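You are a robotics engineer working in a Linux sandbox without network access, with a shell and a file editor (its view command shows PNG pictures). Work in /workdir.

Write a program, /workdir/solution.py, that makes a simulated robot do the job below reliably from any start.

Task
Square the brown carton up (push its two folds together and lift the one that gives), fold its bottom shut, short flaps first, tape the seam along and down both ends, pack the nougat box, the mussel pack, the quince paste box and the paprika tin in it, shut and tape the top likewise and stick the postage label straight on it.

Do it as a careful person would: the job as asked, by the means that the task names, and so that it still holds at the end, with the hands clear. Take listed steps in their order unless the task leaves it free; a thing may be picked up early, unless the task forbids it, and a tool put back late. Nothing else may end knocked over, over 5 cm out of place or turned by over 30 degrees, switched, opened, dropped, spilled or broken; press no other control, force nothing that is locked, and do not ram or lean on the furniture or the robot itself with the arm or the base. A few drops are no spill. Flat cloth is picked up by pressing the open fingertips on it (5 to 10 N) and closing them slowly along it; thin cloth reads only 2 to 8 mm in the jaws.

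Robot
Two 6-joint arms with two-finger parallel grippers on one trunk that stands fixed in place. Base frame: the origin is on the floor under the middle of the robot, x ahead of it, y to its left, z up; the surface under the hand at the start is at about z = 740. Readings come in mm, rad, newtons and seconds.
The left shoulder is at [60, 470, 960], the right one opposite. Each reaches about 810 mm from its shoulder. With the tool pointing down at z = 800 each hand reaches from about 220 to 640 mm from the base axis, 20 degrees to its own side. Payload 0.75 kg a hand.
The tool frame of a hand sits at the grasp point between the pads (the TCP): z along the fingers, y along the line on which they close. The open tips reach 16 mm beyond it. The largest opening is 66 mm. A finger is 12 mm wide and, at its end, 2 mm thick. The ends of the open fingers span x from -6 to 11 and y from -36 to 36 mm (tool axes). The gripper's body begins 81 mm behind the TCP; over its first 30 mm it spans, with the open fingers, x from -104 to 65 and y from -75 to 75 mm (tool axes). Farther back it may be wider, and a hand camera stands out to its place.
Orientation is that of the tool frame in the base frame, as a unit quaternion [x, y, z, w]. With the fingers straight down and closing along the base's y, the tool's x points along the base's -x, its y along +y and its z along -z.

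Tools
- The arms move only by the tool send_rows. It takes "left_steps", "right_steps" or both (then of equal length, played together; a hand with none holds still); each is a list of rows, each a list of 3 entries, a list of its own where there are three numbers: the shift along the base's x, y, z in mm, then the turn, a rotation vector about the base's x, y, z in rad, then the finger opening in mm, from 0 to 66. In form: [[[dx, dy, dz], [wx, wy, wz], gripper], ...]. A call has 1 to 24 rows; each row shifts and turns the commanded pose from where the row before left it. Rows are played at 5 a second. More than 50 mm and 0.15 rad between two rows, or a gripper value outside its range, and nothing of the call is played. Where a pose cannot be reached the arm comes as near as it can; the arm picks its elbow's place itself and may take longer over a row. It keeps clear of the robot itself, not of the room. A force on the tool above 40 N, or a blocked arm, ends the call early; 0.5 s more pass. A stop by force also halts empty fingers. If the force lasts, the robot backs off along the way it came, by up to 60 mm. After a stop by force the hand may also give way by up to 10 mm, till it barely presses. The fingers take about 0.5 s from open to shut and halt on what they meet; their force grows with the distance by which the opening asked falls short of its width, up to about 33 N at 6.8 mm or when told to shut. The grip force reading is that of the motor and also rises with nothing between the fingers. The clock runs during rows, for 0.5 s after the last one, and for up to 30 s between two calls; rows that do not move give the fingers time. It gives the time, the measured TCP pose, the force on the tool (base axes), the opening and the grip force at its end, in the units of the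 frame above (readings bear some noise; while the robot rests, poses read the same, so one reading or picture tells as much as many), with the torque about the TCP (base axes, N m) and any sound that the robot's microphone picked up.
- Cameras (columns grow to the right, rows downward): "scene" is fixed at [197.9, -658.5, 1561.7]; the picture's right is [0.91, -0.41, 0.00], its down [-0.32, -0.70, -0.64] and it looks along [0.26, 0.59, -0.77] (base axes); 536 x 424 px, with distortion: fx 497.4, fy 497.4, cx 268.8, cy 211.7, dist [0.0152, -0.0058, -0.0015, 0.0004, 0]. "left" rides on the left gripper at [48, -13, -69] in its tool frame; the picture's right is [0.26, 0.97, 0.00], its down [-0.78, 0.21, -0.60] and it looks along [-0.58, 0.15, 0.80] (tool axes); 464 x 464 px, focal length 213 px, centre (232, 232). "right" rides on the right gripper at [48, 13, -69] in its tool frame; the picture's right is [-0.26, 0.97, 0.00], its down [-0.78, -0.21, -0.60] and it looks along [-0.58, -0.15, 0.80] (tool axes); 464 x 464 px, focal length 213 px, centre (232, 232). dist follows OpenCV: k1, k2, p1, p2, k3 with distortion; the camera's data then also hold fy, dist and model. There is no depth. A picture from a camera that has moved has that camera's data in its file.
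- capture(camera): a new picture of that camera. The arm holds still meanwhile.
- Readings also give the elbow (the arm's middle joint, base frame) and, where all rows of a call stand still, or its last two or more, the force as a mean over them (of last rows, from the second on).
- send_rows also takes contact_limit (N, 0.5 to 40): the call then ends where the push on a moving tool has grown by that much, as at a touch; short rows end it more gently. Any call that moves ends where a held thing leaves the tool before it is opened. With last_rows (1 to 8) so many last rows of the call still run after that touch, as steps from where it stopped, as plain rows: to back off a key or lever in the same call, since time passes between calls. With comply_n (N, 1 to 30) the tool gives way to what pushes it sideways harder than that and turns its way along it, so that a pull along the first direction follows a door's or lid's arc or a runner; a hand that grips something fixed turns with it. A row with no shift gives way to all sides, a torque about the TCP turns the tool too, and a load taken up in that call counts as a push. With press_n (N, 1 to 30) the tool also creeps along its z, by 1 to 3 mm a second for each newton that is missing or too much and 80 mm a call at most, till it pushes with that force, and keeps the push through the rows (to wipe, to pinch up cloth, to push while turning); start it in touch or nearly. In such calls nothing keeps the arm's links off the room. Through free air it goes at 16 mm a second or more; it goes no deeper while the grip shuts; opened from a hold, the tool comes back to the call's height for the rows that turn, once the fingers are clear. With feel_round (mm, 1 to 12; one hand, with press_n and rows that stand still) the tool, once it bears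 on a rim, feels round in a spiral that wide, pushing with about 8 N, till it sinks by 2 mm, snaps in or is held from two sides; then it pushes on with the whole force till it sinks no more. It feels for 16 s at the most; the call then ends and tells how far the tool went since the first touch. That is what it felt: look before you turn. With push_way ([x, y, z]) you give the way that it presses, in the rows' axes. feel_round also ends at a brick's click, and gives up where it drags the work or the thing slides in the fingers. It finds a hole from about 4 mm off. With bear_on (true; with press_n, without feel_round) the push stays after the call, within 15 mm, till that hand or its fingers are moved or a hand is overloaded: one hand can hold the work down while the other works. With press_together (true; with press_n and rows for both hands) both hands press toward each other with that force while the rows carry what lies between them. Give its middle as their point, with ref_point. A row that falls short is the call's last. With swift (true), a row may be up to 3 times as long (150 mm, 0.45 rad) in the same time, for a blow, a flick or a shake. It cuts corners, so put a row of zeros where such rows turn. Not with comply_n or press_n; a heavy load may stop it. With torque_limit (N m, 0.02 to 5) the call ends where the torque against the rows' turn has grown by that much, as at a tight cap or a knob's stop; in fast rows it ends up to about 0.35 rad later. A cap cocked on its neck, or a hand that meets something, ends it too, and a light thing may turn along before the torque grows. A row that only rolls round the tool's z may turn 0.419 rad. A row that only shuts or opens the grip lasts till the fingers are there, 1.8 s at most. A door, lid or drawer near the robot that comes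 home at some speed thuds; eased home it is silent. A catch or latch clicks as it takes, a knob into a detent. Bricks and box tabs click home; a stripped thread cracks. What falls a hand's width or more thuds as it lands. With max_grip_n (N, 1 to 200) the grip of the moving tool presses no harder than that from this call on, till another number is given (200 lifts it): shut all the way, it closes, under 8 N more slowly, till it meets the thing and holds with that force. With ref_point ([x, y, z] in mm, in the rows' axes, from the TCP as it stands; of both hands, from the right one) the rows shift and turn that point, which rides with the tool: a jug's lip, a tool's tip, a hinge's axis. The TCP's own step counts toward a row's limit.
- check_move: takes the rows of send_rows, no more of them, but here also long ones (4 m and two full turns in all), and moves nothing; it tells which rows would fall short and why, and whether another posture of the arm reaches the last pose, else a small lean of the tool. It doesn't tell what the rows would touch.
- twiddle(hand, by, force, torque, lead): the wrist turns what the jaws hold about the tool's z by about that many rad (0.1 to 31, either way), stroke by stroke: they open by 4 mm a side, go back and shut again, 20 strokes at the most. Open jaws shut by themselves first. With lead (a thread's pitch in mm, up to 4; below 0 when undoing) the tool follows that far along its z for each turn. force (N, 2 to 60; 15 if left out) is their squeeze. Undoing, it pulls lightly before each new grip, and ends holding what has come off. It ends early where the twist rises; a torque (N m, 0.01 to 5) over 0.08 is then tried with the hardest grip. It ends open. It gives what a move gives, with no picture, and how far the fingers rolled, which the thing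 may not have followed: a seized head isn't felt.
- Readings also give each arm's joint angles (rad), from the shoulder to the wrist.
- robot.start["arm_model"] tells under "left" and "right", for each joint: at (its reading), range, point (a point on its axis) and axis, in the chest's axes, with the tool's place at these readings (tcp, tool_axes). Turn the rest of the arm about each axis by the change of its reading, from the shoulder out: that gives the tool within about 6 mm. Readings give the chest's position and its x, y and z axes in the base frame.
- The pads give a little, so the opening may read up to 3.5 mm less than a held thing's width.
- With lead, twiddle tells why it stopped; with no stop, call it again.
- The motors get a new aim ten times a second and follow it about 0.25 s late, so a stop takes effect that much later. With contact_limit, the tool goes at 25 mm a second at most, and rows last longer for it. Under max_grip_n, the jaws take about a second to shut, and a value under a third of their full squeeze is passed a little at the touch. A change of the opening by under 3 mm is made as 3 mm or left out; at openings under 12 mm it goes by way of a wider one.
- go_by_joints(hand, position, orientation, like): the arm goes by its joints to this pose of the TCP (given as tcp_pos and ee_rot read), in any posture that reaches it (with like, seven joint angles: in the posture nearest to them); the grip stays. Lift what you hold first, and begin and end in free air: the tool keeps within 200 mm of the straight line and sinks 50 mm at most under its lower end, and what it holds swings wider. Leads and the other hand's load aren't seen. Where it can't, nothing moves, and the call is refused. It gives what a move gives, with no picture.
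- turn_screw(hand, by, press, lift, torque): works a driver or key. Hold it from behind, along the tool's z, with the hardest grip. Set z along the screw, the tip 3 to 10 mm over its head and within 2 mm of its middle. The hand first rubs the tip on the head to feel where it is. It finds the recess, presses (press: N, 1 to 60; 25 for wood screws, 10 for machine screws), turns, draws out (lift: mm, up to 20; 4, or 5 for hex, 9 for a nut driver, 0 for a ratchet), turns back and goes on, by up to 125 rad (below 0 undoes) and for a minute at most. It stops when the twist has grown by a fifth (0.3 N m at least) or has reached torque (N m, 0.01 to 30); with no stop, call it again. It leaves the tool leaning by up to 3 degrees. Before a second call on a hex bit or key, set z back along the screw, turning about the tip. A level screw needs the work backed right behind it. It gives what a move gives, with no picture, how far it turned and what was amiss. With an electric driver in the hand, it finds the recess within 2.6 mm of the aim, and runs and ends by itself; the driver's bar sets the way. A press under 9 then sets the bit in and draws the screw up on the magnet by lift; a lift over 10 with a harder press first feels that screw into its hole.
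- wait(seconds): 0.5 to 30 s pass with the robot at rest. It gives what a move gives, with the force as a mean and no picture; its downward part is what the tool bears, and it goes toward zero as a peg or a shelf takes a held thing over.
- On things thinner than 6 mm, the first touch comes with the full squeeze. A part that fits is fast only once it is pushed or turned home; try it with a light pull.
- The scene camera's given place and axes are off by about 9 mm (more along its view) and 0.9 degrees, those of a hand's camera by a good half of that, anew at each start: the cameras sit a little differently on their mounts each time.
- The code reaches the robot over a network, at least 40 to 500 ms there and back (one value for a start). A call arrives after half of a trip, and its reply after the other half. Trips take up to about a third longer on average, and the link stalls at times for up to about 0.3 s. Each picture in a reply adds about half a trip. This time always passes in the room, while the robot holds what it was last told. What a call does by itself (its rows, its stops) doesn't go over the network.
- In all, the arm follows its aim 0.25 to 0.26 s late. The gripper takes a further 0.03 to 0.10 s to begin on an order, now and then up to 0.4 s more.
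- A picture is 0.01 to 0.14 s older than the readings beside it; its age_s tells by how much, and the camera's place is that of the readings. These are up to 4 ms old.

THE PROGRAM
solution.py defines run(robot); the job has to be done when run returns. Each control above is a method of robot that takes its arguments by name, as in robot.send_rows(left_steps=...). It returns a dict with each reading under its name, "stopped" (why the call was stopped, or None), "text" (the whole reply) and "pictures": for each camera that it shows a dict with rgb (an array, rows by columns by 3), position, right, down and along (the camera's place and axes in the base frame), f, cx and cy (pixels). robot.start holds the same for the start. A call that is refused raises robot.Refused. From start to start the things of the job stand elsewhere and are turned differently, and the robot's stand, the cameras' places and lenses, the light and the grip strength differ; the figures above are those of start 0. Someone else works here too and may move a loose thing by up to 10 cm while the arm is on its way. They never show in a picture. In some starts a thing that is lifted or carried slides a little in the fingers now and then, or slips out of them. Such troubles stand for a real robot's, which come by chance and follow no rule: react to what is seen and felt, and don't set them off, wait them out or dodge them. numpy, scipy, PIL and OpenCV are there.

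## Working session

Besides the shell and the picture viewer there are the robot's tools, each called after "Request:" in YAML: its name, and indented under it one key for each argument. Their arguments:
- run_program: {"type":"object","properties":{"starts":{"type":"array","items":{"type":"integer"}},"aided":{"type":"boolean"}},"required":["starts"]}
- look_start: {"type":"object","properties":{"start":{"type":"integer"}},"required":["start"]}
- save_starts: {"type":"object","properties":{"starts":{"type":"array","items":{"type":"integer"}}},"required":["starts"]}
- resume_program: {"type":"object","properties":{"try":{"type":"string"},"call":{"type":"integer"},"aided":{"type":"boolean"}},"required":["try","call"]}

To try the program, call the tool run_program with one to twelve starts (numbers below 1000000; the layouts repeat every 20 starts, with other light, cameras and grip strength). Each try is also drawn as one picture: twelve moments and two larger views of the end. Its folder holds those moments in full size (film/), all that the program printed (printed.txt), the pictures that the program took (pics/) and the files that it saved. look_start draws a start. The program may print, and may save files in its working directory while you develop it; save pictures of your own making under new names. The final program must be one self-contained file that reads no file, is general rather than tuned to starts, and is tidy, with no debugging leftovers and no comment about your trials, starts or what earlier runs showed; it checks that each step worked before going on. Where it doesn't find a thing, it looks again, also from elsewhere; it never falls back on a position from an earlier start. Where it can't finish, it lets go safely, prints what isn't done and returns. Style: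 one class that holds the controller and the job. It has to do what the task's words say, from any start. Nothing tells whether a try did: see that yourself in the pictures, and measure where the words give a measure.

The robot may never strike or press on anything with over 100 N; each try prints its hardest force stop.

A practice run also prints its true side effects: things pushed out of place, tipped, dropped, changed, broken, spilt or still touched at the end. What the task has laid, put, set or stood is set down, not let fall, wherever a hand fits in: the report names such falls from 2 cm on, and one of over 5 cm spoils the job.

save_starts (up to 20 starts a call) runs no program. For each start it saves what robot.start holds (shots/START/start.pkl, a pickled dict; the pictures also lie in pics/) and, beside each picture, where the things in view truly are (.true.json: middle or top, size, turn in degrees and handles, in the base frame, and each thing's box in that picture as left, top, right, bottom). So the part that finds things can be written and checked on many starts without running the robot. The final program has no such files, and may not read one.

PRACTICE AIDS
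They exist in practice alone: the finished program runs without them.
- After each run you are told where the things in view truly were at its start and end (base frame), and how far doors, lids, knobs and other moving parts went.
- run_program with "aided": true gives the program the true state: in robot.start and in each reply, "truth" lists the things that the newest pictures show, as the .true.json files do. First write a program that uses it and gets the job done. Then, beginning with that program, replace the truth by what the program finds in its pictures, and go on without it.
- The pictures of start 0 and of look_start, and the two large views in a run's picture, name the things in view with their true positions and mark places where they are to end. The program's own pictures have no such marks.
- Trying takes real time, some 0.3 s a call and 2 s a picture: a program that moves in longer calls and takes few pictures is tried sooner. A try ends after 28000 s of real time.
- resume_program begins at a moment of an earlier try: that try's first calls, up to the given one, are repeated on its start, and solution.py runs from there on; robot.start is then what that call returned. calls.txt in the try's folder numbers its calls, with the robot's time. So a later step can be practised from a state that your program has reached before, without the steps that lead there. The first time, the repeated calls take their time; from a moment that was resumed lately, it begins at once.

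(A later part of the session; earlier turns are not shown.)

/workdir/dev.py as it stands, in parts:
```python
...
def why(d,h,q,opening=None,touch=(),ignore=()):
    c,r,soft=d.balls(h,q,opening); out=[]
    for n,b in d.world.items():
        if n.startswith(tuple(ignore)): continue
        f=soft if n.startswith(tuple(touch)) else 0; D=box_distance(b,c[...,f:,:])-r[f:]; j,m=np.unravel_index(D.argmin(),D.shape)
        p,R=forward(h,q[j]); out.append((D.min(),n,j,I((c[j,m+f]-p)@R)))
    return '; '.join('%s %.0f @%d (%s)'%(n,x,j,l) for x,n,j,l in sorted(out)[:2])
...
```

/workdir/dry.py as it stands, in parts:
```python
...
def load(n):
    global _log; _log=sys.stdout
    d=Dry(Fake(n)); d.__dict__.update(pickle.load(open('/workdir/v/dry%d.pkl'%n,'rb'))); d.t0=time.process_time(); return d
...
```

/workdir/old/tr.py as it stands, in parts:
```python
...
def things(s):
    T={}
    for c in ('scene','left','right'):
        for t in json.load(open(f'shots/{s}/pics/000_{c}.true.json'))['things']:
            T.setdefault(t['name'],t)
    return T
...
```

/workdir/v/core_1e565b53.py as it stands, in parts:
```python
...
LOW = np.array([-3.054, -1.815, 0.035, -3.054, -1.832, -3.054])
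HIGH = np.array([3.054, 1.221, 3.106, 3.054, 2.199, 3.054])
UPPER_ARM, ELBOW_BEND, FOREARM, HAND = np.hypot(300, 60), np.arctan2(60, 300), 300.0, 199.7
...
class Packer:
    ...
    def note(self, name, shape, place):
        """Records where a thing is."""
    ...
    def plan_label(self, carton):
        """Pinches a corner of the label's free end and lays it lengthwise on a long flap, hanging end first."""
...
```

Request:
run_program:
  starts: [211,205,216,200,202,203,207,214]

```text
start 211: the program ran to its end; ended at 2023 s after 1232 calls; force stops 1, the hardest at 42 N; side effects: none; picture: runs/122_start211/film.png
truly, at the start (base frame, mm): nougat box middle [646.0, 78.0, 759.0], turned 92.0 degrees; brown carton inside top [459.0, -133.0, 816.0], turned -99.0 degrees; mussel pack middle [561.0, 62.0, 762.0], turned 87.0 degrees; quince paste box middle [460.0, 187.0, 766.0], turned 86.0 degrees; paprika tin middle [580.0, 188.0, 781.0], turned 96.0 degrees; postage label middle [446.0, 61.0, 823.0], turned 90.0 degrees; label feeder middle [420.0, 61.0, 785.0], turned 90.0 degrees; brown carton front bottom flap middle [416.0, -126.0, 742.0], turned to 0.0 degrees (shut 90.0, open 0.0); brown carton left bottom flap middle [425.0, -95.0, 748.0], turned to 0.0 degrees (shut 90.0, open 0.0); brown carton back bottom flap middle [393.0, -269.0, 751.0], turned to 0.0 degrees (shut 90.0, open 0.0); brown carton left wall middle [506.0, -108.0, 748.0], turned to 2.0 degrees (shut 90.0, open 0.0); brown carton back wall middle [477.0, -283.0, 751.0], turned to 178.0 degrees (shut 90.0, open 0.0); parcel board middle [521.0, 112.0, 744.0], turned 90.0 degrees; brown carton left top flap middle [586.0, -121.0, 748.0], turned to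 0.0 degrees (shut 90.0, open 0.0); brown carton front top flap middle [584.0, -154.0, 742.0], turned to 0.0 degrees (shut 90.0, open 0.0); brown carton back top flap middle [561.0, -297.0, 751.0], turned to 0.0 degrees (shut 90.0, open 0.0)
truly, at the end (base frame, mm): brown carton middle [416.0, -193.0, 790.0], turned -179.0 degrees; postage label middle [409.0, -80.0, 840.0], turned 88.0 degrees; red tape gun middle [497.0, -479.0, 777.0], turned -12.0 degrees; tape gun board middle [491.0, -483.0, 744.0], turned -95.0 degrees; brown carton front top flap middle [415.0, -156.0, 838.0], turned to 90.3 degrees (shut 90.0, open 0.0)
truly, parts that move: brown carton front bottom flap turns from 90 (shut) to 0 (open) degrees: 0 at the start, -1.7 to 90.4 on the way, 90 at the end; brown carton left bottom flap turns from 90 (shut) to 0 (open) degrees: 0 at the start, 0 to 151.3 on the way, 89.7 at the end; brown carton back bottom flap turns from 90 (shut) to 0 (open) degrees: 0 at the start, -1.5 to 90.4 on the way, 90 at the end; brown carton left wall turns from 90 (shut) to 0 (open) degrees: 2 at the start, 2 to 135 on the way, 88 at the end; brown carton back wall turns from 90 (shut) to 0 (open) degrees: 178 at the start, 45 to 178 on the way, 92 at the end; brown carton left top flap turns from 90 (shut) to 0 (open) degrees: 0 at the start, -1.3 to 142.4 on the way, 90 at the end; brown carton front top flap turns from 90 (shut) to 0 (open) degrees: 0 at the start, -92.6 to 90.6 on the way, 90.3 at the end; brown carton back top flap turns from 90 (shut) to 0 (open) degrees: 0 at the start, -87 to 90.3 on the way, 90.3 at the end
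pack_next: the fingers did not get round the mussel pack
pack_next: the fingers did not get round the nougat box
pack_next: stopped in row 5 (left hand): the held thing left the tool; the commanded pose is now the measured one
seal: stopped in row 7 (right hand): the force on the tool passed its limit at 42 N (the readings are from after the stop); the commanded pose is now the measured one
seal: the right hand cannot get there
seal: the right hand cannot get there
seal: the right hand cannot get there

start 205: the program ran to its end; ended at 2046 s after 1016 calls; force stops 0; side effects: none; picture: runs/122_start205/film.png
truly, at the start (base frame, mm): brown carton middle [358.0, -229.0, 742.0], turned -94.0 degrees; nougat box middle [448.0, 209.0, 759.0], turned 174.0 degrees; brown carton inside top [316.0, -226.0, 816.0], turned -94.0 degrees; mussel pack middle [452.0, 122.0, 762.0], turned 169.0 degrees; quince paste box middle [315.0, 40.0, 766.0], turned 168.0 degrees; paprika tin middle [331.0, 159.0, 781.0], turned 178.0 degrees; postage label middle [437.0, 8.0, 823.0], turned 172.0 degrees; brown carton back top flap middle [433.0, -379.0, 751.0], turned to 0.0 degrees (shut 90.0, open 0.0); brown carton back wall middle [348.0, -374.0, 751.0], turned to 178.0 degrees (shut 90.0, open 0.0); brown carton front top flap middle [443.0, -235.0, 742.0], turned to 0.0 degrees (shut 90.0, open 0.0); brown carton left top flap middle [441.0, -202.0, 748.0], turned to 0.0 degrees (shut 90.0, open 0.0); brown carton left wall middle [360.0, -196.0, 748.0], turned to 2.0 degrees (shut 90.0, open 0.0); label feeder middle [433.0, -17.0, 785.0], turned 172.0 degrees; brown carton back bottom flap middle [263.0, -368.0, 751.0], turned to 0.0 degrees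 (shut 90.0, open 0.0); brown carton front bottom flap middle [273.0, -223.0, 742.0], turned to 0.0 degrees (shut 90.0, open 0.0); brown carton left bottom flap middle [279.0, -191.0, 748.0], turned to 0.0 degrees (shut 90.0, open 0.0)
truly, at the end (base frame, mm): brown carton middle [352.0, -257.0, 790.0], turned 179.0 degrees; postage label middle [353.0, -147.0, 840.0], turned 90.0 degrees; red tape gun middle [417.0, -578.0, 777.0], turned -2.0 degrees; tape gun board middle [412.0, -587.0, 744.0], turned -91.0 degrees; brown carton front top flap middle [353.0, -220.0, 838.0], turned to 90.4 degrees (shut 90.0, open 0.0); brown carton right top flap middle [282.0, -180.0, 834.0], turned to 90.7 degrees (shut 90.0, open 0.0); brown carton left top flap middle [422.0, -185.0, 834.0], turned to 90.5 degrees (shut 90.0, open 0.0); brown carton right wall middle [246.0, -180.0, 790.0], turned to 88.5 degrees (shut 90.0, open 0.0); brown carton back top flap middle [352.0, -145.0, 838.0], turned to 90.4 degrees (shut 90.0, open 0.0)
truly, parts that move: brown carton back top flap turns from 90 (shut) to 0 (open) degrees: 0 at the start, -84.7 to 90.4 on the way, 90.4 at the end; brown carton back wall turns from 90 (shut) to 0 (open) degrees: 178 at the start, 45 to 178 on the way, 91.5 at the end; brown carton front top flap turns from 90 (shut) to 0 (open) degrees: 0 at the start, -90.6 to 90.7 on the way, 90.4 at the end; brown carton left top flap turns from 90 (shut) to 0 (open) degrees: 0 at the start, -1.3 to 142.7 on the way, 90.5 at the end; brown carton left wall turns from 90 (shut) to 0 (open) degrees: 2 at the start, 2 to 135 on the way, 88.5 at the end; brown carton back bottom flap turns from 90 (shut) to 0 (open) degrees: 0 at the start, -9.2 to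 90.4 on the way, 90 at the end; brown carton front bottom flap turns from 90 (shut) to 0 (open) degrees: 0 at the start, -2.1 to 90.5 on the way, 90 at the end; brown carton left bottom flap turns from 90 (shut) to 0 (open) degrees: 0 at the start, 0 to 153.1 on the way, 89.7 at the end
seal: the tape does not reach down both ends
pack_next: the nougat box was missed
pack_next: the right hand cannot get there
pack_next: stopped in row 1 (right hand): the held thing left the tool; the commanded pose is now the measured one
pack_next: stopped in row 4 (left hand): the held thing left the tool; the commanded pose is now the measured one

start 216: the program ran to its end; ended at 1810 s after 900 calls; force stops 0; side effects: none; picture: runs/122_start216/film.png
truly, at the start (base frame, mm): brown carton middle [479.0, -261.0, 742.0], turned -100.0 degrees; nougat box middle [578.0, 4.0, 759.0], turned 89.0 degrees; brown carton inside top [438.0, -253.0, 816.0], turned -100.0 degrees; mussel pack middle [492.0, -6.0, 762.0], turned 84.0 degrees; quince paste box middle [399.0, 124.0, 766.0], turned 83.0 degrees; paprika tin middle [519.0, 118.0, 781.0], turned 93.0 degrees; postage label middle [377.0, 0.0, 823.0], turned 87.0 degrees; label feeder middle [351.0, 2.0, 785.0], turned 87.0 degrees; parcel board middle [455.0, 46.0, 744.0], turned 87.0 degrees; brown carton left bottom flap middle [405.0, -214.0, 748.0], turned to 0.0 degrees (shut 90.0, open 0.0); brown carton front bottom flap middle [396.0, -246.0, 742.0], turned to 0.0 degrees (shut 90.0, open 0.0); brown carton back bottom flap middle [370.0, -388.0, 751.0], turned to 0.0 degrees (shut 90.0, open 0.0); brown carton left wall middle [485.0, -229.0, 748.0], turned to 2.0 degrees (shut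 90.0, open 0.0); brown carton back wall middle [454.0, -404.0, 751.0], turned to 178.0 degrees (shut 90.0, open 0.0); brown carton left top flap middle [565.0, -243.0, 748.0], turned to 0.0 degrees (shut 90.0, open 0.0); brown carton front top flap middle [563.0, -276.0, 742.0], turned to 0.0 degrees (shut 90.0, open 0.0)
truly, at the end (base frame, mm): brown carton middle [350.0, -324.0, 790.0], turned 150.0 degrees; postage label middle [372.0, -292.0, 840.0], turned 60.0 degrees; brown carton front top flap middle [369.0, -292.0, 838.0], turned to 90.4 degrees (shut 90.0, open 0.0); red tape gun middle [449.0, -630.0, 777.0], turned 3.0 degrees; brown carton left top flap middle [446.0, -295.0, 834.0], turned to 90.1 degrees (shut 90.0, open 0.0); brown carton right top flap middle [326.0, -223.0, 834.0], turned to 90.3 degrees (shut 90.0, open 0.0); tape gun board middle [450.0, -637.0, 744.0], turned -84.0 degrees; brown carton back top flap middle [404.0, -226.0, 838.0], turned to 90.3 degrees (shut 90.0, open 0.0); brown carton right wall middle [294.0, -205.0, 790.0], turned to 88.4 degrees (shut 90.0, open 0.0); brown carton back wall middle [422.0, -194.0, 790.0], turned to 91.6 degrees (shut 90.0, open 0.0)
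truly, parts that move: brown carton left bottom flap turns from 90 (shut) to 0 (open) degrees: 0 at the start, 0 to 153.2 on the way, 89.7 at the end; brown carton front bottom flap turns from 90 (shut) to 0 (open) degrees: 0 at the start, -0.3 to 90.5 on the way, 90 at the end; brown carton back bottom flap turns from 90 (shut) to 0 (open) degrees: 0 at the start, -1.5 to 90.3 on the way, 90 at the end; brown carton left wall turns from 90 (shut) to 0 (open) degrees: 2 at the start, 2 to 135 on the way, 88.4 at the end; brown carton back wall turns from 90 (shut) to 0 (open) degrees: 178 at the start, 45 to 178 on the way, 91.6 at the end; brown carton left top flap turns from 90 (shut) to 0 (open) degrees: 0 at the start, -0.4 to 143 on the way, 90.1 at the end; brown carton front top flap turns from 90 (shut) to 0 (open) degrees: 0 at the start, -91 to 90.6 on the way, 90.4 at the end; brown carton back top flap turns from 90 (shut) to 0 (open) degrees: 0 at the start, -103.6 to 90.3 on the way, 90.3 at the end

start 200: the program ran to its end; ended at 1352 s after 753 calls; force stops 0; side effects: none; picture: runs/122_start200/film.png
truly, at the start (base frame, mm): nougat box middle [327.0, 102.0, 759.0], turned -87.0 degrees; brown carton inside top [463.0, -182.0, 816.0], turned -124.0 degrees; mussel pack middle [412.0, 118.0, 762.0], turned -92.0 degrees; quince paste box middle [514.0, -6.0, 766.0], turned -93.0 degrees; paprika tin middle [394.0, -7.0, 781.0], turned -83.0 degrees; postage label middle [527.0, 120.0, 823.0], turned -89.0 degrees; brown carton back bottom flap middle [346.0, -278.0, 751.0], turned to 0.0 degrees (shut 90.0, open 0.0); brown carton back wall middle [416.0, -326.0, 751.0], turned to 178.0 degrees (shut 90.0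, open 0.0); parcel board middle [453.0, 69.0, 744.0], turned -89.0 degrees; brown carton front bottom flap middle [428.0, -158.0, 742.0], turned to 0.0 degrees (shut 90.0, open 0.0); brown carton left bottom flap middle [450.0, -133.0, 748.0], turned to 0.0 degrees (shut 90.0, open 0.0); brown carton back top flap middle [487.0, -374.0, 751.0], turned to 0.0 degrees (shut 90.0, open 0.0); brown carton left wall middle [517.0, -179.0, 748.0], turned to 2.0 degrees (shut 90.0, open 0.0); label feeder middle [553.0, 120.0, 785.0], turned -89.0 degrees; brown carton front top flap middle [568.0, -254.0, 742.0], turned to 0.0 degrees (shut 90.0, open 0.0); brown carton left top flap middle [584.0, -225.0, 748.0], turned to 0.0 degrees (shut 90.0, open 0.0)
truly, at the end (base frame, mm): brown carton middle [355.0, -255.0, 790.0], turned 155.0 degrees; postage label middle [405.0, -156.0, 840.0], turned -111.0 degrees; red tape gun middle [452.0, -579.0, 777.0], turned 1.0 degrees; tape gun board middle [450.0, -587.0, 744.0], turned -87.0 degrees; brown carton front top flap middle [371.0, -222.0, 838.0], turned to 90.3 degrees (shut 90.0, open 0.0); brown carton left top flap middle [449.0, -218.0, 834.0], turned to 89.9 degrees (shut 90.0, open 0.0); brown carton right top flap middle [323.0, -157.0, 834.0], turned to 89.9 degrees (shut 90.0, open 0.0); brown carton back top flap middle [401.0, -153.0, 838.0], turned to 89.9 degrees (shut 90.0, open 0.0)
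truly, parts that move: brown carton back bottom flap turns from 90 (shut) to 0 (open) degrees: 0 at the start, -6.3 to 90 on the way, 90 at the end; brown carton back wall turns from 90 (shut) to 0 (open) degrees: 178 at the start, 45 to 178 on the way, 90.8 at the end; brown carton front bottom flap turns from 90 (shut) to 0 (open) degrees: 0 at the start, -0.2 to 90.4 on the way, 90 at the end; brown carton left bottom flap turns from 90 (shut) to 0 (open) degrees: 0 at the start, 0 to 152.4 on the way, 89.7 at the end; brown carton back top flap turns from 90 (shut) to 0 (open) degrees: 0 at the start, -87.4 to 89.9 on the way, 89.9 at the end; brown carton left wall turns from 90 (shut) to 0 (open) degrees: 2 at the start, 2 to 135 on the way, 89.2 at the end; brown carton front top flap turns from 90 (shut) to 0 (open) degrees: 0 at the start, -90.2 to 90.4 on the way, 90.3 at the end; brown carton left top flap turns from 90 (shut) to 0 (open) degrees: 0 at the start, -0.4 to 142.4 on the way, 89.9 at the end

start 202: the program ran to its end; ended at 1372 s after 670 calls; force stops 0; side effects: none; picture: runs/122_start202/film.png
truly, at the start (base frame, mm): brown carton middle [450.0, -105.0, 742.0], turned -74.0 degrees; nougat box middle [337.0, 97.0, 759.0], turned -7.0 degrees; brown carton inside top [410.0, -117.0, 816.0], turned -74.0 degrees; mussel pack middle [335.0, 184.0, 762.0], turned -12.0 degrees; quince paste box middle [474.0, 263.0, 766.0], turned -13.0 degrees; paprika tin middle [456.0, 145.0, 781.0], turned -3.0 degrees; postage label middle [353.0, 297.0, 823.0], turned -9.0 degrees; label feeder middle [357.0, 323.0, 785.0], turned -9.0 degrees; brown carton left bottom flap middle [363.0, -96.0, 748.0], turned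 to 0.0 degrees (shut 90.0, open 0.0); brown carton front bottom flap middle [369.0, -128.0, 742.0], turned to 0.0 degrees (shut 90.0, open 0.0); parcel board middle [391.0, 215.0, 744.0], turned -9.0 degrees; brown carton left wall middle [441.0, -74.0, 748.0], turned to 2.0 degrees (shut 90.0, open 0.0); brown carton back bottom flap middle [409.0, -268.0, 751.0], turned to 0.0 degrees (shut 90.0, open 0.0); brown carton left top flap middle [519.0, -51.0, 748.0], turned to 0.0 degrees (shut 90.0, open 0.0); brown carton back wall middle [490.0, -244.0, 751.0], turned to 178.0 degrees (shut 90.0, open 0.0); brown carton front top flap middle [532.0, -81.0, 742.0], turned to 0.0 degrees (shut 90.0, open 0.0)
truly, at the end (base frame, mm): brown carton middle [360.0, -202.0, 790.0], turned 159.0 degrees; postage label middle [353.0, 297.0, 823.0], turned -9.0 degrees; red tape gun middle [429.0, -507.0, 777.0], turned -3.0 degrees; tape gun board middle [426.0, -520.0, 744.0], turned -94.0 degrees; label feeder middle [357.0, 323.0, 785.0], turned -9.0 degrees; brown carton front top flap middle [374.0, -168.0, 838.0], turned to 90.3 degrees (shut 90.0, open 0.0); parcel board middle [391.0, 215.0, 744.0], turned -9.0 degrees; brown carton left top flap middle [451.0, -159.0, 834.0], turned to 90.2 degrees (shut 90.0, open 0.0)
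truly, parts that move: brown carton left bottom flap turns from 90 (shut) to 0 (open) degrees: 0 at the start, 0 to 152.4 on the way, 89.7 at the end; brown carton front bottom flap turns from 90 (shut) to 0 (open) degrees: 0 at the start, 0 to 90.4 on the way, 90 at the end; brown carton left wall turns from 90 (shut) to 0 (open) degrees: 2 at the start, 2 to 135 on the way, 88.7 at the end; brown carton back bottom flap turns from 90 (shut) to 0 (open) degrees: 0 at the start, -1.5 to 90.3 on the way, 90 at the end; brown carton left top flap turns from 90 (shut) to 0 (open) degrees: 0 at the start, -0.1 to 142.5 on the way, 90.2 at the end; brown carton back wall turns from 90 (shut) to 0 (open) degrees: 178 at the start, 45 to 178 on the way, 91.3 at the end; brown carton front top flap turns from 90 (shut) to 0 (open) degrees: 0 at the start, -91.5 to 90.4 on the way, 90.3 at the end; brown carton back top flap turns from 90 (shut) to 0 (open) degrees: 0 at the start, -88.5 to 90.3 on the way, 90.3 at the end
Stopped, as there is no room to work on the carton. Not done: sticking the label on.

start 203: the program ran to its end; ended at 1456 s after 777 calls; force stops 0; side effects: none; picture: runs/122_start203/film.png
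truly, at the start (base frame, mm): brown carton middle [474.0, -138.0, 742.0], turned -100.0 degrees; nougat box middle [382.0, 156.0, 759.0], turned -87.0 degrees; brown carton inside top [433.0, -130.0, 816.0], turned -100.0 degrees; mussel pack middle [467.0, 173.0, 762.0], turned -92.0 degrees; quince paste box middle [569.0, 50.0, 766.0], turned -93.0 degrees; paprika tin middle [449.0, 47.0, 781.0], turned -83.0 degrees; postage label middle [582.0, 175.0, 823.0], turned -89.0 degrees; parcel board middle [508.0, 123.0, 744.0], turned -89.0 degrees; label feeder middle [608.0, 176.0, 785.0], turned -89.0 degrees; brown carton back bottom flap middle [364.0, -265.0, 751.0], turned to 0.0 degrees (shut 90.0, open 0.0); brown carton left bottom flap middle [400.0, -91.0, 748.0], turned to 0.0 degrees (shut 90.0, open 0.0); brown carton back wall middle [448.0, -281.0, 751.0], turned to 178.0 degrees (shut 90.0, open 0.0); brown carton front bottom flap middle [391.0, -123.0, 742.0], turned to 0.0 degrees (shut 90.0, open 0.0); brown carton left wall middle [480.0, -106.0, 748.0], turned to 2.0 degrees (shut 90.0, open 0.0); brown carton back top flap middle [532.0, -296.0, 751.0], turned to 0.0 degrees (shut 90.0, open 0.0); brown carton front top flap middle [558.0, -154.0, 742.0], turned to 0.0 degrees (shut 90.0, open 0.0)
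truly, at the end (base frame, mm): brown carton middle [403.0, -211.0, 790.0], turned 160.0 degrees; postage label middle [440.0, -107.0, 840.0], turned -108.0 degrees; red tape gun middle [506.0, -540.0, 777.0], turned -6.0 degrees; tape gun board middle [500.0, -549.0, 744.0], turned -94.0 degrees; brown carton front top flap middle [416.0, -177.0, 838.0], turned to 90.3 degrees (shut 90.0, open 0.0)
truly, parts that move: brown carton back bottom flap turns from 90 (shut) to 0 (open) degrees: 0 at the start, -10.3 to 90.2 on the way, 90 at the end; brown carton left bottom flap turns from 90 (shut) to 0 (open) degrees: 0 at the start, 0 to 152.4 on the way, 89.7 at the end; brown carton back wall turns from 90 (shut) to 0 (open) degrees: 178 at the start, 45 to 178 on the way, 91.3 at the end; brown carton front bottom flap turns from 90 (shut) to 0 (open) degrees: 0 at the start, -0.1 to 90.4 on the way, 90 at the end; brown carton left wall turns from 90 (shut) to 0 (open) degrees: 2 at the start, 2 to 135 on the way, 88.7 at the end; brown carton back top flap turns from 90 (shut) to 0 (open) degrees: 0 at the start, -86.6 to 90.4 on the way, 90.3 at the end; brown carton front top flap turns from 90 (shut) to 0 (open) degrees: 0 at the start, -93 to 90.4 on the way, 90.3 at the end; brown carton left top flap turns from 90 (shut) to 0 (open) degrees: 0 at the start, -1.5 to 142.5 on the way, 90 at the end
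pack_next: the quince paste box was missed

start 207: the program ran to its end; ended at 1664 s after 754 calls; force stops 0; side effects: none; picture: runs/122_start207/film.png
truly, at the start (base frame, mm): brown carton middle [395.0, -170.0, 742.0], turned -86.0 degrees; nougat box middle [430.0, 270.0, 759.0], turned -168.0 degrees; brown carton inside top [353.0, -173.0, 816.0], turned -86.0 degrees; mussel pack middle [460.0, 189.0, 762.0], turned -173.0 degrees; quince paste box middle [355.0, 68.0, 766.0], turned -174.0 degrees; paprika tin middle [334.0, 186.0, 781.0], turned -164.0 degrees; postage label middle [481.0, 76.0, 823.0], turned -170.0 degrees; label feeder middle [485.0, 51.0, 785.0], turned -170.0 degrees; brown carton left wall middle [393.0, -138.0, 748.0], turned to 2.0 degrees (shut 90.0, open 0.0); parcel board middle [418.0, 141.0, 744.0], turned -170.0 degrees; brown carton left bottom flap middle [312.0, -143.0, 748.0], turned to 0.0 degrees (shut 90.0, open 0.0); brown carton front bottom flap middle [310.0, -176.0, 742.0], turned to 0.0 degrees (shut 90.0, open 0.0); brown carton back wall middle [405.0, -315.0, 751.0], turned to 178.0 degrees (shut 90.0, open 0.0); brown carton left top flap middle [474.0, -132.0, 748.0], turned to 0.0 degrees (shut 90.0, open 0.0); brown carton back bottom flap middle [320.0, -321.0, 751.0], turned to 0.0 degrees (shut 90.0, open 0.0); brown carton front top flap middle [480.0, -164.0, 742.0], turned to 0.0 degrees (shut 90.0, open 0.0)
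truly, at the end (base frame, mm): brown carton middle [357.0, -211.0, 790.0], turned -180.0 degrees; postage label middle [355.0, -99.0, 840.0], turned 88.0 degrees; red tape gun middle [471.0, -558.0, 777.0], turned -2.0 degrees; tape gun board middle [468.0, -564.0, 744.0], turned -89.0 degrees; brown carton front top flap middle [357.0, -174.0, 838.0], turned to 90.4 degrees (shut 90.0, open 0.0); brown carton right top flap middle [286.0, -136.0, 833.0], turned to 91.3 degrees (shut 90.0, open 0.0)
truly, parts that move: brown carton left wall turns from 90 (shut) to 0 (open) degrees: 2 at the start, 2 to 135 on the way, 89 at the end; brown carton left bottom flap turns from 90 (shut) to 0 (open) degrees: 0 at the start, 0 to 152 on the way, 89.7 at the end; brown carton front bottom flap turns from 90 (shut) to 0 (open) degrees: 0 at the start, -0.1 to 90.4 on the way, 90 at the end; brown carton back wall turns from 90 (shut) to 0 (open) degrees: 178 at the start, 45 to 178 on the way, 91 at the end; brown carton left top flap turns from 90 (shut) to 0 (open) degrees: 0 at the start, -1 to 142.5 on the way, 90.9 at the end; brown carton back bottom flap turns from 90 (shut) to 0 (open) degrees: 0 at the start, -10.8 to 90.3 on the way, 90 at the end; brown carton front top flap turns from 90 (shut) to 0 (open) degrees: 0 at the start, -93.9 to 90.7 on the way, 90.4 at the end; brown carton back top flap turns from 90 (shut) to 0 (open) degrees: 0 at the start, -87.8 to 90.4 on the way, 90.4 at the end

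start 214: the program ran to its end; ended at 1855 s after 925 calls; force stops 0; side effects: none; picture: runs/122_start214/film.png
truly, at the start (base frame, mm): brown carton middle [390.0, -66.0, 742.0], turned -104.0 degrees; nougat box middle [501.0, 395.0, 759.0], turned 174.0 degrees; brown carton inside top [349.0, -56.0, 816.0], turned -104.0 degrees; mussel pack middle [504.0, 309.0, 762.0], turned 169.0 degrees; quince paste box middle [366.0, 227.0, 766.0], turned 168.0 degrees; paprika tin middle [383.0, 346.0, 781.0], turned 178.0 degrees; postage label middle [488.0, 195.0, 823.0], turned 172.0 degrees; parcel board middle [449.0, 276.0, 744.0], turned 172.0 degrees; brown carton left bottom flap middle [320.0, -14.0, 748.0], turned to 0.0 degrees (shut 90.0, open 0.0); brown carton front bottom flap middle [308.0, -45.0, 742.0], turned to 0.0 degrees (shut 90.0, open 0.0); brown carton left wall middle [398.0, -34.0, 748.0], turned to 2.0 degrees (shut 90.0, open 0.0); label feeder middle [484.0, 169.0, 785.0], turned 172.0 degrees; brown carton back bottom flap middle [272.0, -186.0, 751.0], turned to 0.0 degrees (shut 90.0, open 0.0); brown carton back wall middle [355.0, -206.0, 751.0], turned to 178.0 degrees (shut 90.0, open 0.0); brown carton left top flap middle [477.0, -54.0, 748.0], turned to 0.0 degrees (shut 90.0, open 0.0); brown carton front top flap middle [473.0, -87.0, 742.0], turned to 0.0 degrees (shut 90.0, open 0.0)
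truly, at the end (base frame, mm): brown carton middle [362.0, -199.0, 790.0], turned -168.0 degrees; postage label middle [337.0, -91.0, 840.0], turned 100.0 degrees; red tape gun middle [435.0, -471.0, 777.0], turned 13.0 degrees; tape gun board middle [433.0, -484.0, 744.0], turned -76.0 degrees; brown carton front top flap middle [354.0, -163.0, 838.0], turned to 90.3 degrees (shut 90.0, open 0.0); parcel board middle [449.0, 276.0, 744.0], turned 172.0 degrees; brown carton right top flap middle [276.0, -141.0, 834.0], turned to 90.0 degrees (shut 90.0, open 0.0)
truly, parts that move: brown carton left bottom flap turns from 90 (shut) to 0 (open) degrees: 0 at the start, 0 to 152.2 on the way, 89.7 at the end; brown carton front bottom flap turns from 90 (shut) to 0 (open) degrees: 0 at the start, -0.1 to 90.4 on the way, 90 at the end; brown carton left wall turns from 90 (shut) to 0 (open) degrees: 2 at the start, 2 to 135 on the way, 88.7 at the end; brown carton back bottom flap turns from 90 (shut) to 0 (open) degrees: 0 at the start, -6.3 to 90.3 on the way, 90 at the end; brown carton back wall turns from 90 (shut) to 0 (open) degrees: 178 at the start, 45 to 178 on the way, 91.3 at the end; brown carton left top flap turns from 90 (shut) to 0 (open) degrees: 0 at the start, -0.4 to 142.6 on the way, 90 at the end; brown carton front top flap turns from 90 (shut) to 0 (open) degrees: 0 at the start, -92.7 to 90.6 on the way, 90.3 at the end; brown carton back top flap turns from 90 (shut) to 0 (open) degrees: 0 at the start, -87.4 to 90.4 on the way, 90.3 at the end
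seal: the tape does not reach down both ends
pack_next: stopped in row 4 (left hand): the held thing left the tool; the commanded pose is now the measured one
seal: the tape does not reach down both ends
```

```bash
cd /workdir; ls runs/122_start211 runs/122_start211/film; for s in 211 205 216 200 202 203 207 214; do echo == $s; cat runs/122_start$s/printed.txt; done
```

```text
runs/122_start211:
calls.txt
film
film.png
pics
printed.txt
solution.py

runs/122_start211/film:
00_0s.png
01_274s.png
02_541s.png
03_900s.png
04_1218s.png
05_1362s.png
06_1536s.png
07_1653s.png
08_1759s.png
09_1897s.png
10_1949s.png
11_2023s.png
== 211
pack_next: the fingers did not get round the mussel pack
pack_next: the fingers did not get round the nougat box
pack_next: stopped in row 5 (left hand): the held thing left the tool; the commanded pose is now the measured one
seal: stopped in row 7 (right hand): the force on the tool passed its limit at 42 N (the readings are from after the stop); the commanded pose is now the measured one
seal: the right hand cannot get there
seal: the right hand cannot get there
seal: the right hand cannot get there
== 205
seal: the tape does not reach down both ends
pack_next: the nougat box was missed
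pack_next: the right hand cannot get there
pack_next: stopped in row 1 (right hand): the held thing left the tool; the commanded pose is now the measured one
pack_next: stopped in row 4 (left hand): the held thing left the tool; the commanded pose is now the measured one
== 216
== 200
== 202
Stopped, as there is no room to work on the carton. Not done: sticking the label on.
== 203
pack_next: the quince paste box was missed
== 207
== 214
seal: the tape does not reach down both ends
pack_next: stopped in row 4 (left hand): the held thing left the tool; the commanded pose is now the measured one
seal: the tape does not reach down both ends
```

View /workdir/runs/122_start211/film.png

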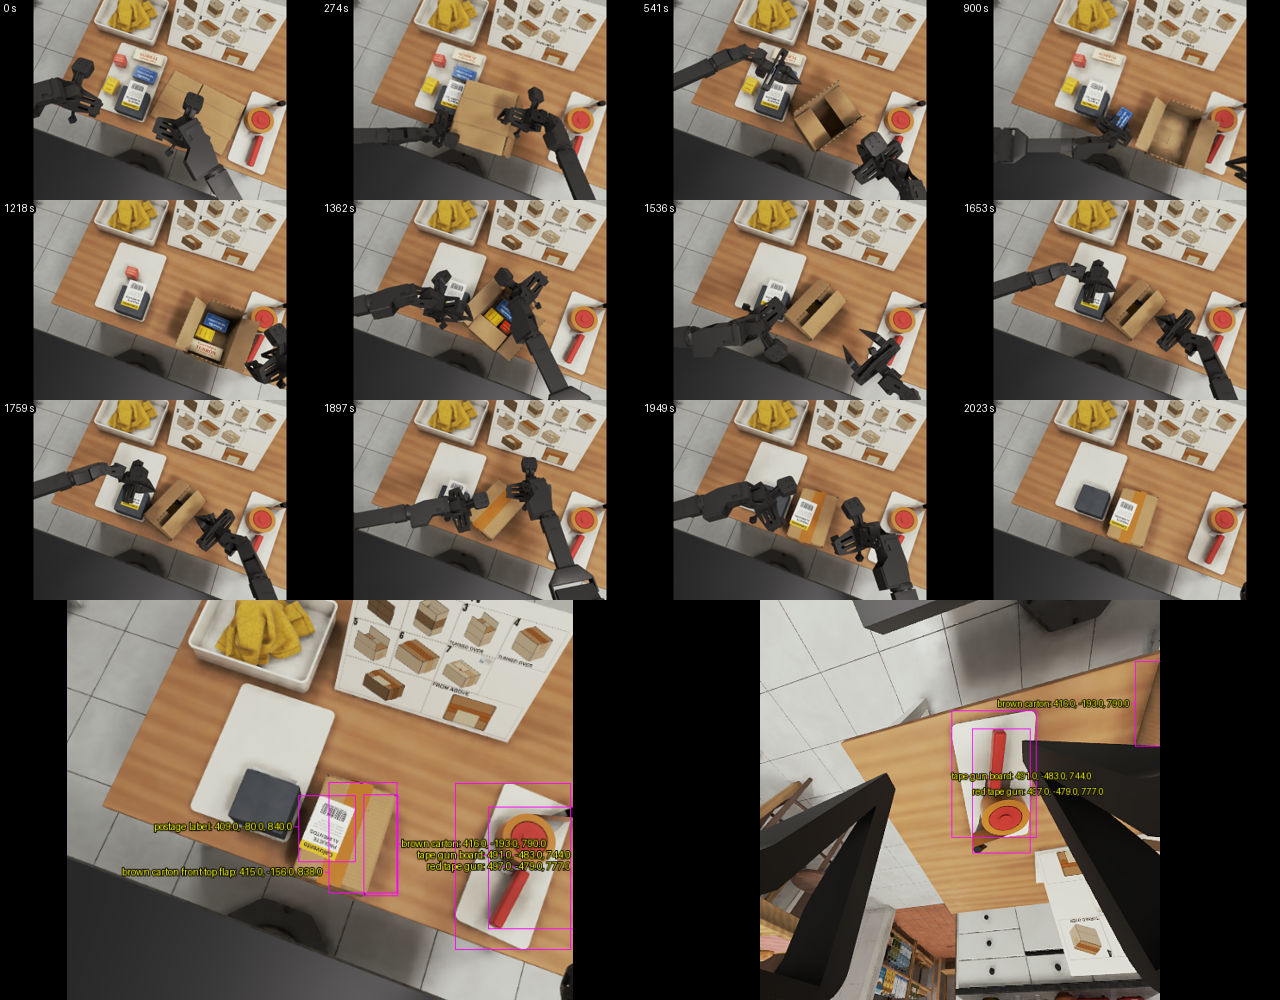

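```bash
cd /workdir; cat mont.py; ls runs/122_start205/pics | tail -12; python3 mont.py v/m.png 4 0.75 $(for s in 211 205 216 200 202 203 207 214; do ls runs/122_start$s/film/11_*; done)
```

```text
import sys, cv2, numpy as np
def mont(files, out, cols=3, scale=1.0, labels=True):
    ims=[]
    for f in files:
        im=cv2.imread(f) if isinstance(f,str) else f
        im=cv2.resize(im,None,fx=scale,fy=scale,interpolation=cv2.INTER_CUBIC if scale>1 else cv2.INTER_AREA)
        if labels and isinstance(f,str):
            cv2.putText(im,'/'.join(f.split('/')[-3:]).replace('/pics',''),(3,14),0,0.45,(0,255,255),1)
        ims.append(im)
    h=max(i.shape[0] for i in ims); w=max(i.shape[1] for i in ims)
    rows=(len(ims)+cols-1)//cols
    M=np.zeros((rows*h,cols*w,3),np.uint8)
    for k,i in enumerate(ims):
        M[k//cols*h:k//cols*h+i.shape[0],k%cols*w:k%cols*w+i.shape[1]]=i
    cv2.imwrite(out,M)
if __name__=='__main__':
    mont(sys.argv[4:],sys.argv[1],int(sys.argv[2]),float(sys.argv[3]))
988_left.json
988_left.png
990_right.json
990_right.png
991_scene.json
991_scene.png
993_left.json
993_left.png
995_right.json
995_right.png
996_scene.json
996_scene.png
```

View /workdir/v/m.png

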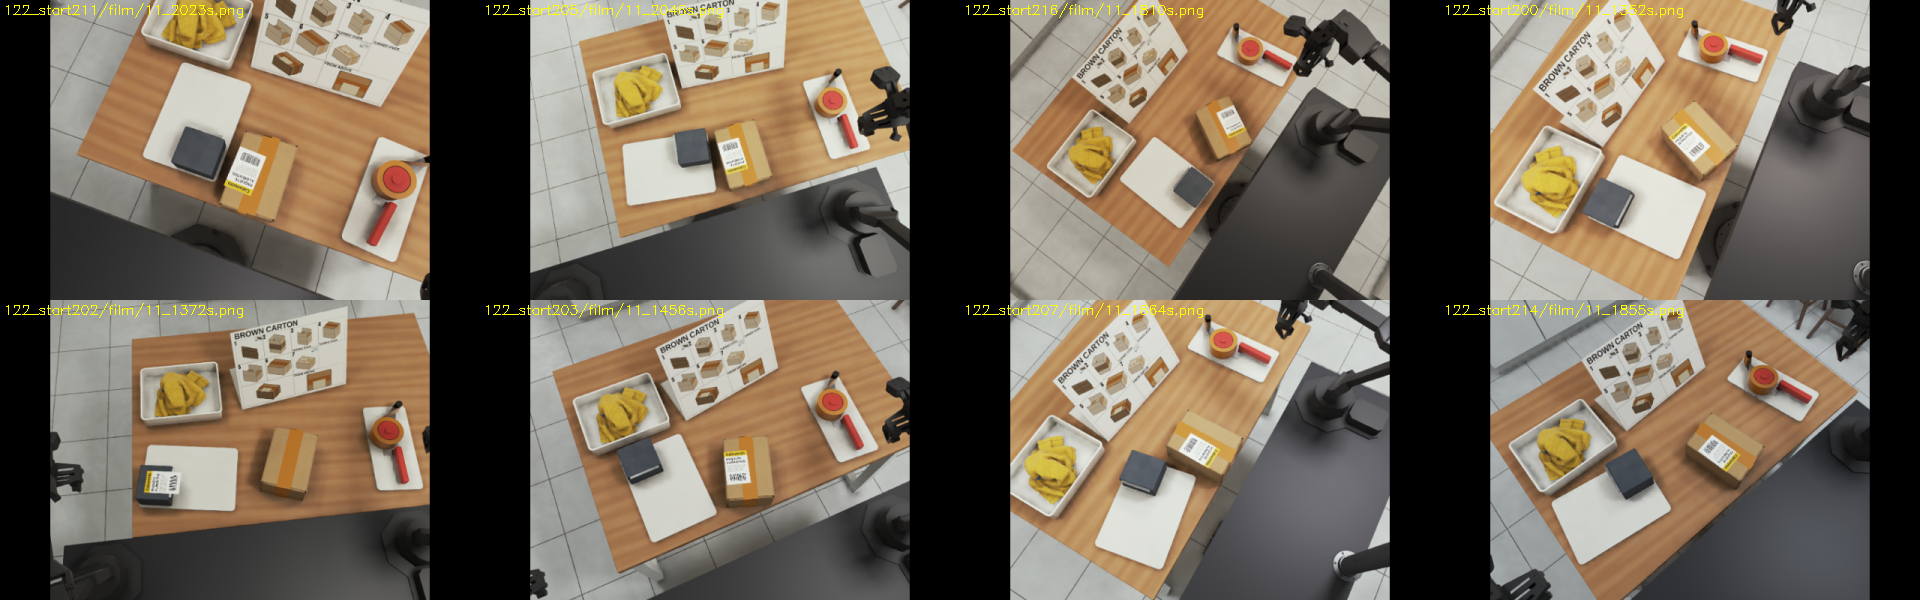

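```bash
cd /workdir; head -c 1500 runs/122_start202/calls.txt; echo; tail -5 runs/122_start202/calls.txt | cut -c1-300; ls runs/122_start202/pics | head -8; cat runs/122_start202/pics/$(ls runs/122_start202/pics | grep json | sed -n 5p); export OMP_NUM_THREADS=1 OPENBLAS_NUM_THREADS=1; timeout 500 python3 dry.py 2 | tail -8; grep -A3 "sticking" runs/*start{2,102,122,142}/log.txt | grep place
```

```text
1 0.9 s go_by_joints
2 1.8 s go_by_joints
3 5.4 s send_rows
4 10.9 s send_rows
5 12.8 s send_rows
6 13.1 s capture
7 16.8 s send_rows
8 17.0 s capture
9 20.3 s send_rows
10 20.5 s capture
11 23.0 s send_rows
12 23.2 s capture
13 28.9 s send_rows
14 31.4 s send_rows
15 31.6 s capture
16 35.3 s send_rows
17 35.5 s capture
18 38.4 s send_rows
19 38.6 s capture
20 42.5 s send_rows
21 42.7 s capture
22 46.8 s send_rows
23 47.1 s capture
24 52.8 s send_rows
25 55.7 s send_rows
26 55.9 s capture
27 61.6 s send_rows
28 63.1 s send_rows
29 68.7 s send_rows
30 70.4 s send_rows
31 70.7 s capture
32 74.3 s send_rows
33 74.6 s capture
34 79.2 s send_rows
35 79.5 s capture
36 83.2 s send_rows
37 83.4 s capture
38 89.1 s send_rows
39 89.3 s capture
40 95.0 s send_rows
41 96.0 s send_rows
42 96.2 s capture
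43 99.5 s send_rows
44 99.7 s capture
45 104.8 s send_rows
46 105.0 s capture
47 108.9 s send_rows
48 109.1 s capture
49 114.8 s send_rows
50 119.3 s send_rows
51 119.5 s capture
52 125.2 s send_rows
53 126.9 s send_rows
54 127.2 s capture
55 162.2 s send_rows
56 165.8 s send_rows
57 166.0 s capture
58 166.4 s capture
59 166.8 s capture
60 168.6 s send_rows
61 169.7 s send_rows
62 170.8 s send_rows
63 172.2 s send_rows
64 174.7 s send_rows
65 175.9 s send_rows
66 177.2 s send_rows
67 180.4 s send_rows
68 180.6 s capture
69 183.1 s send_rows
70 183.4 s capture
71 183.8 s capture
72 187.7 s send_rows
73 189.6 s send_rows
74 190.8 s send_rows
75 191.9 s send_rows
76 193.2 s send_rows
77 193.4
666 1330.5 s send_rows
667 1333.3 s send_rows
668 1333.5 s capture
669 1367.8 s send_rows
670 1372.0 s send_rows
000_left.json
000_left.png
000_right.json
000_right.png
000_scene.json
000_scene.png
008_left.json
008_left.png
{"position": [297.9, 399.1, 1048.3], "right": [0.4926, -0.59, 0.6398], "down": [-0.836, -0.5249, 0.1596], "along": [0.2416, -0.6135, -0.7518], "f": 213.1, "cx": 232.0, "cy": 232.0, "age_s": 0.129}CK seal  t 861 cpu 93
   tight right plan_gun gun handle 8 @2 (-45 -0 -120); table 13 @2 (-4 -31 15)
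   tight right plan_gun gun handle 8 @2 (-45 -0 -120); table 13 @2 (-4 -31 15)
== sticking the label on t 1007
  place 376 -116 8 strain 10.9 now 371 -141 -25 strain 14.0 (36 s)
CK lay_label  t 1007 cpu 130
CK dab  t 1078 cpu 131
end t 1162 calls 600 cpu 131
```

```bash
cd /workdir; export OMP_NUM_THREADS=1 OPENBLAS_NUM_THREADS=1; cat mkmap.py | head -30; cat > /tmp/t.py <<'EOF'
exec(open('/workdir/dry.py').read().split("if __name__")[0])
d=load(2)
m=pickle.load(open('/workdir/v/map2.pkl','rb'))
print(m['things']['label'].place, d.things['label'].place)
d.things['label']=m['things']['label']; d.note('label',m['things']['label'].shape,m['things']['label'].place)
print(d.world.keys(), d.table_edge)
d.talk=2
try:
    s=d.plan_label(d.carton); print(s.hand,s.strain,s.q[[0,2,4,11]])
    print(why(d,s.hand,s.q,20,('carton',),('label',)))
    print(np.minimum(s.q-LOW,HIGH-s.q).min(0), s.q[:,2].min()-ELBOW_BEND, np.abs(s.q[:,4]).min())
    print(s.pos, s.rot[2][:,2], s.rot[11][:,2])
except RuntimeError as e: print(e)
EOF
python3 /tmp/t.py
```

```text
exec(open('/workdir/vt.py').read())
_log=sys.stdout
class Fake:
    class Refused(Exception): pass
    def __init__(s,n): s.start=pickle.load(open('/workdir/shots/%d/start.pkl'%n,'rb'))
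for n in map(int,sys.argv[1:]):
    V,T,E,pts=ready(n); d=Dev(Fake(n)); d.errors=E; d.truth=T; d.offset={h:E[h][:6] for h in SIDE}
    for h in SIDE: d.mount[h]=[v for v in V if v.camera==h][0].mount
    t0=time.time(); say('layout',n); d.map_table(V)
    say('   ',{k:I([*d.world[k].centre,wrap(heading(d.world[k].rot[:,0]),180)]) for k in ('board of goods','board of gun')},'true',I([*d.mine(T['parcel board']['centre']),T['parcel board']['yaw']]),'%.0f s'%(time.time()-t0))
    pickle.dump({k:getattr(d,k) for k in 'errors offset mount world things table table_edge carton'.split()},open('/workdir/v/map%d.pkl'%n,'wb'))
[353.   296.   824.5   80.75] [ 384.4  -112.66  842.2   -25.01]
dict_keys(['stand', 'table', 'feeder', 'board of goods', 'board of gun', 'basin', 'basin cloth', 'leaflet', 'carton wall 0', 'carton flap 00', 'carton flap 10', 'carton wall 1', 'carton flap 01', 'carton flap 11', 'carton wall 2', 'carton flap 02', 'carton flap 12', 'carton wall 3', 'carton flap 03', 'carton flap 13', 'carton with nougat box', 'carton with mussel pack', 'carton with quince paste box', 'carton with paprika tin', 'gun roll', 'gun handle', 'gun head', 'label']) 196.0
   tight left <lambda> stand 1 @1 (14 -64 -91); feeder 11 @2 (4 11 15)
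   no option right <lambda> of 960 reach [120   0   0   0   0 480 480 480 480 480 480 480 480 480] limits [ 60   0   0   0   0 402 444 452 458 468 466 466 468 460]
left 14.044806423432627 [[ 1.42  0.49  2.04 -0.95  1.46  1.03]
 [ 1.26  0.55  2.12 -1.1   1.32  1.11]
 [ 1.3   0.27  1.98 -1.02  1.55  0.75]
 [ 1.01  0.65  1.78  2.68  0.45  1.9 ]]
stand 1 @1 (14 -64 -91); feeder 11 @2 (4 11 15)
[1.64 0.57 0.99 0.34 0.65 0.38] 1.459107874422801 0.212132785918121
[[262.76 212.74 866.26]
 [285.49 229.1  831.26]
 [311.46 247.8  831.26]
 [309.05 232.99 841.26]
 [306.63 218.19 961.26]
 [359.01 -72.3  971.96]
 [359.01 -72.3  936.96]
 [359.01 -72.3  916.96]
 [355.37 -67.53 896.96]
 [351.72 -62.76 876.96]
 [349.9  -60.38 861.96]
 [349.29 -59.59 851.96]
 [337.33 -26.69 853.96]
 [327.07   1.5  911.96]] [ 0.74  0.53 -0.42] [ 0.31 -0.85 -0.42]
```

```bash
cd /workdir; ls -d runs/*/ | tail -22 | tr '\n' ' '; for r in runs/1[01]*/log.txt; do grep -H "CK lay_label" $r | head -1; done | tail -22
```

```text
runs/114_start167/ runs/114_start170/ runs/114_start171/ runs/114_start174/ runs/114_start175/ runs/114_start176/ runs/114_start179/ runs/115_start167/ runs/116_start165/ runs/117_start165/ runs/118_start167/ runs/119_start167/ runs/120_start165/ runs/121_start167/ runs/122_start200/ runs/122_start202/ runs/122_start203/ runs/122_start205/ runs/122_start207/ runs/122_start211/ runs/122_start214/ runs/122_start216/ runs/101_start123/log.txt:CK lay_label  call 705 t 1327
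runs/101_start126/log.txt:CK lay_label  call 676 t 1240
runs/101_start127/log.txt:CK lay_label  call 648 t 1247
runs/101_start129/log.txt:CK lay_label  call 680 t 1228
runs/104_start151/log.txt:CK lay_label  call 881 t 1635
runs/104_start152/log.txt:CK lay_label  call 692 t 1244
runs/104_start158/log.txt:CK lay_label  call 836 t 1589
runs/104_start159/log.txt:CK lay_label  call 841 t 1629
runs/114_start165/log.txt:CK lay_label  call 922 t 1568
runs/114_start167/log.txt:CK lay_label  call 781 t 1539
runs/114_start170/log.txt:CK lay_label  call 787 t 1452
runs/114_start174/log.txt:CK lay_label  call 681 t 1238
runs/114_start175/log.txt:CK lay_label  call 675 t 1218
runs/114_start176/log.txt:CK lay_label  call 811 t 1764
runs/114_start179/log.txt:CK lay_label  call 799 t 1546
```

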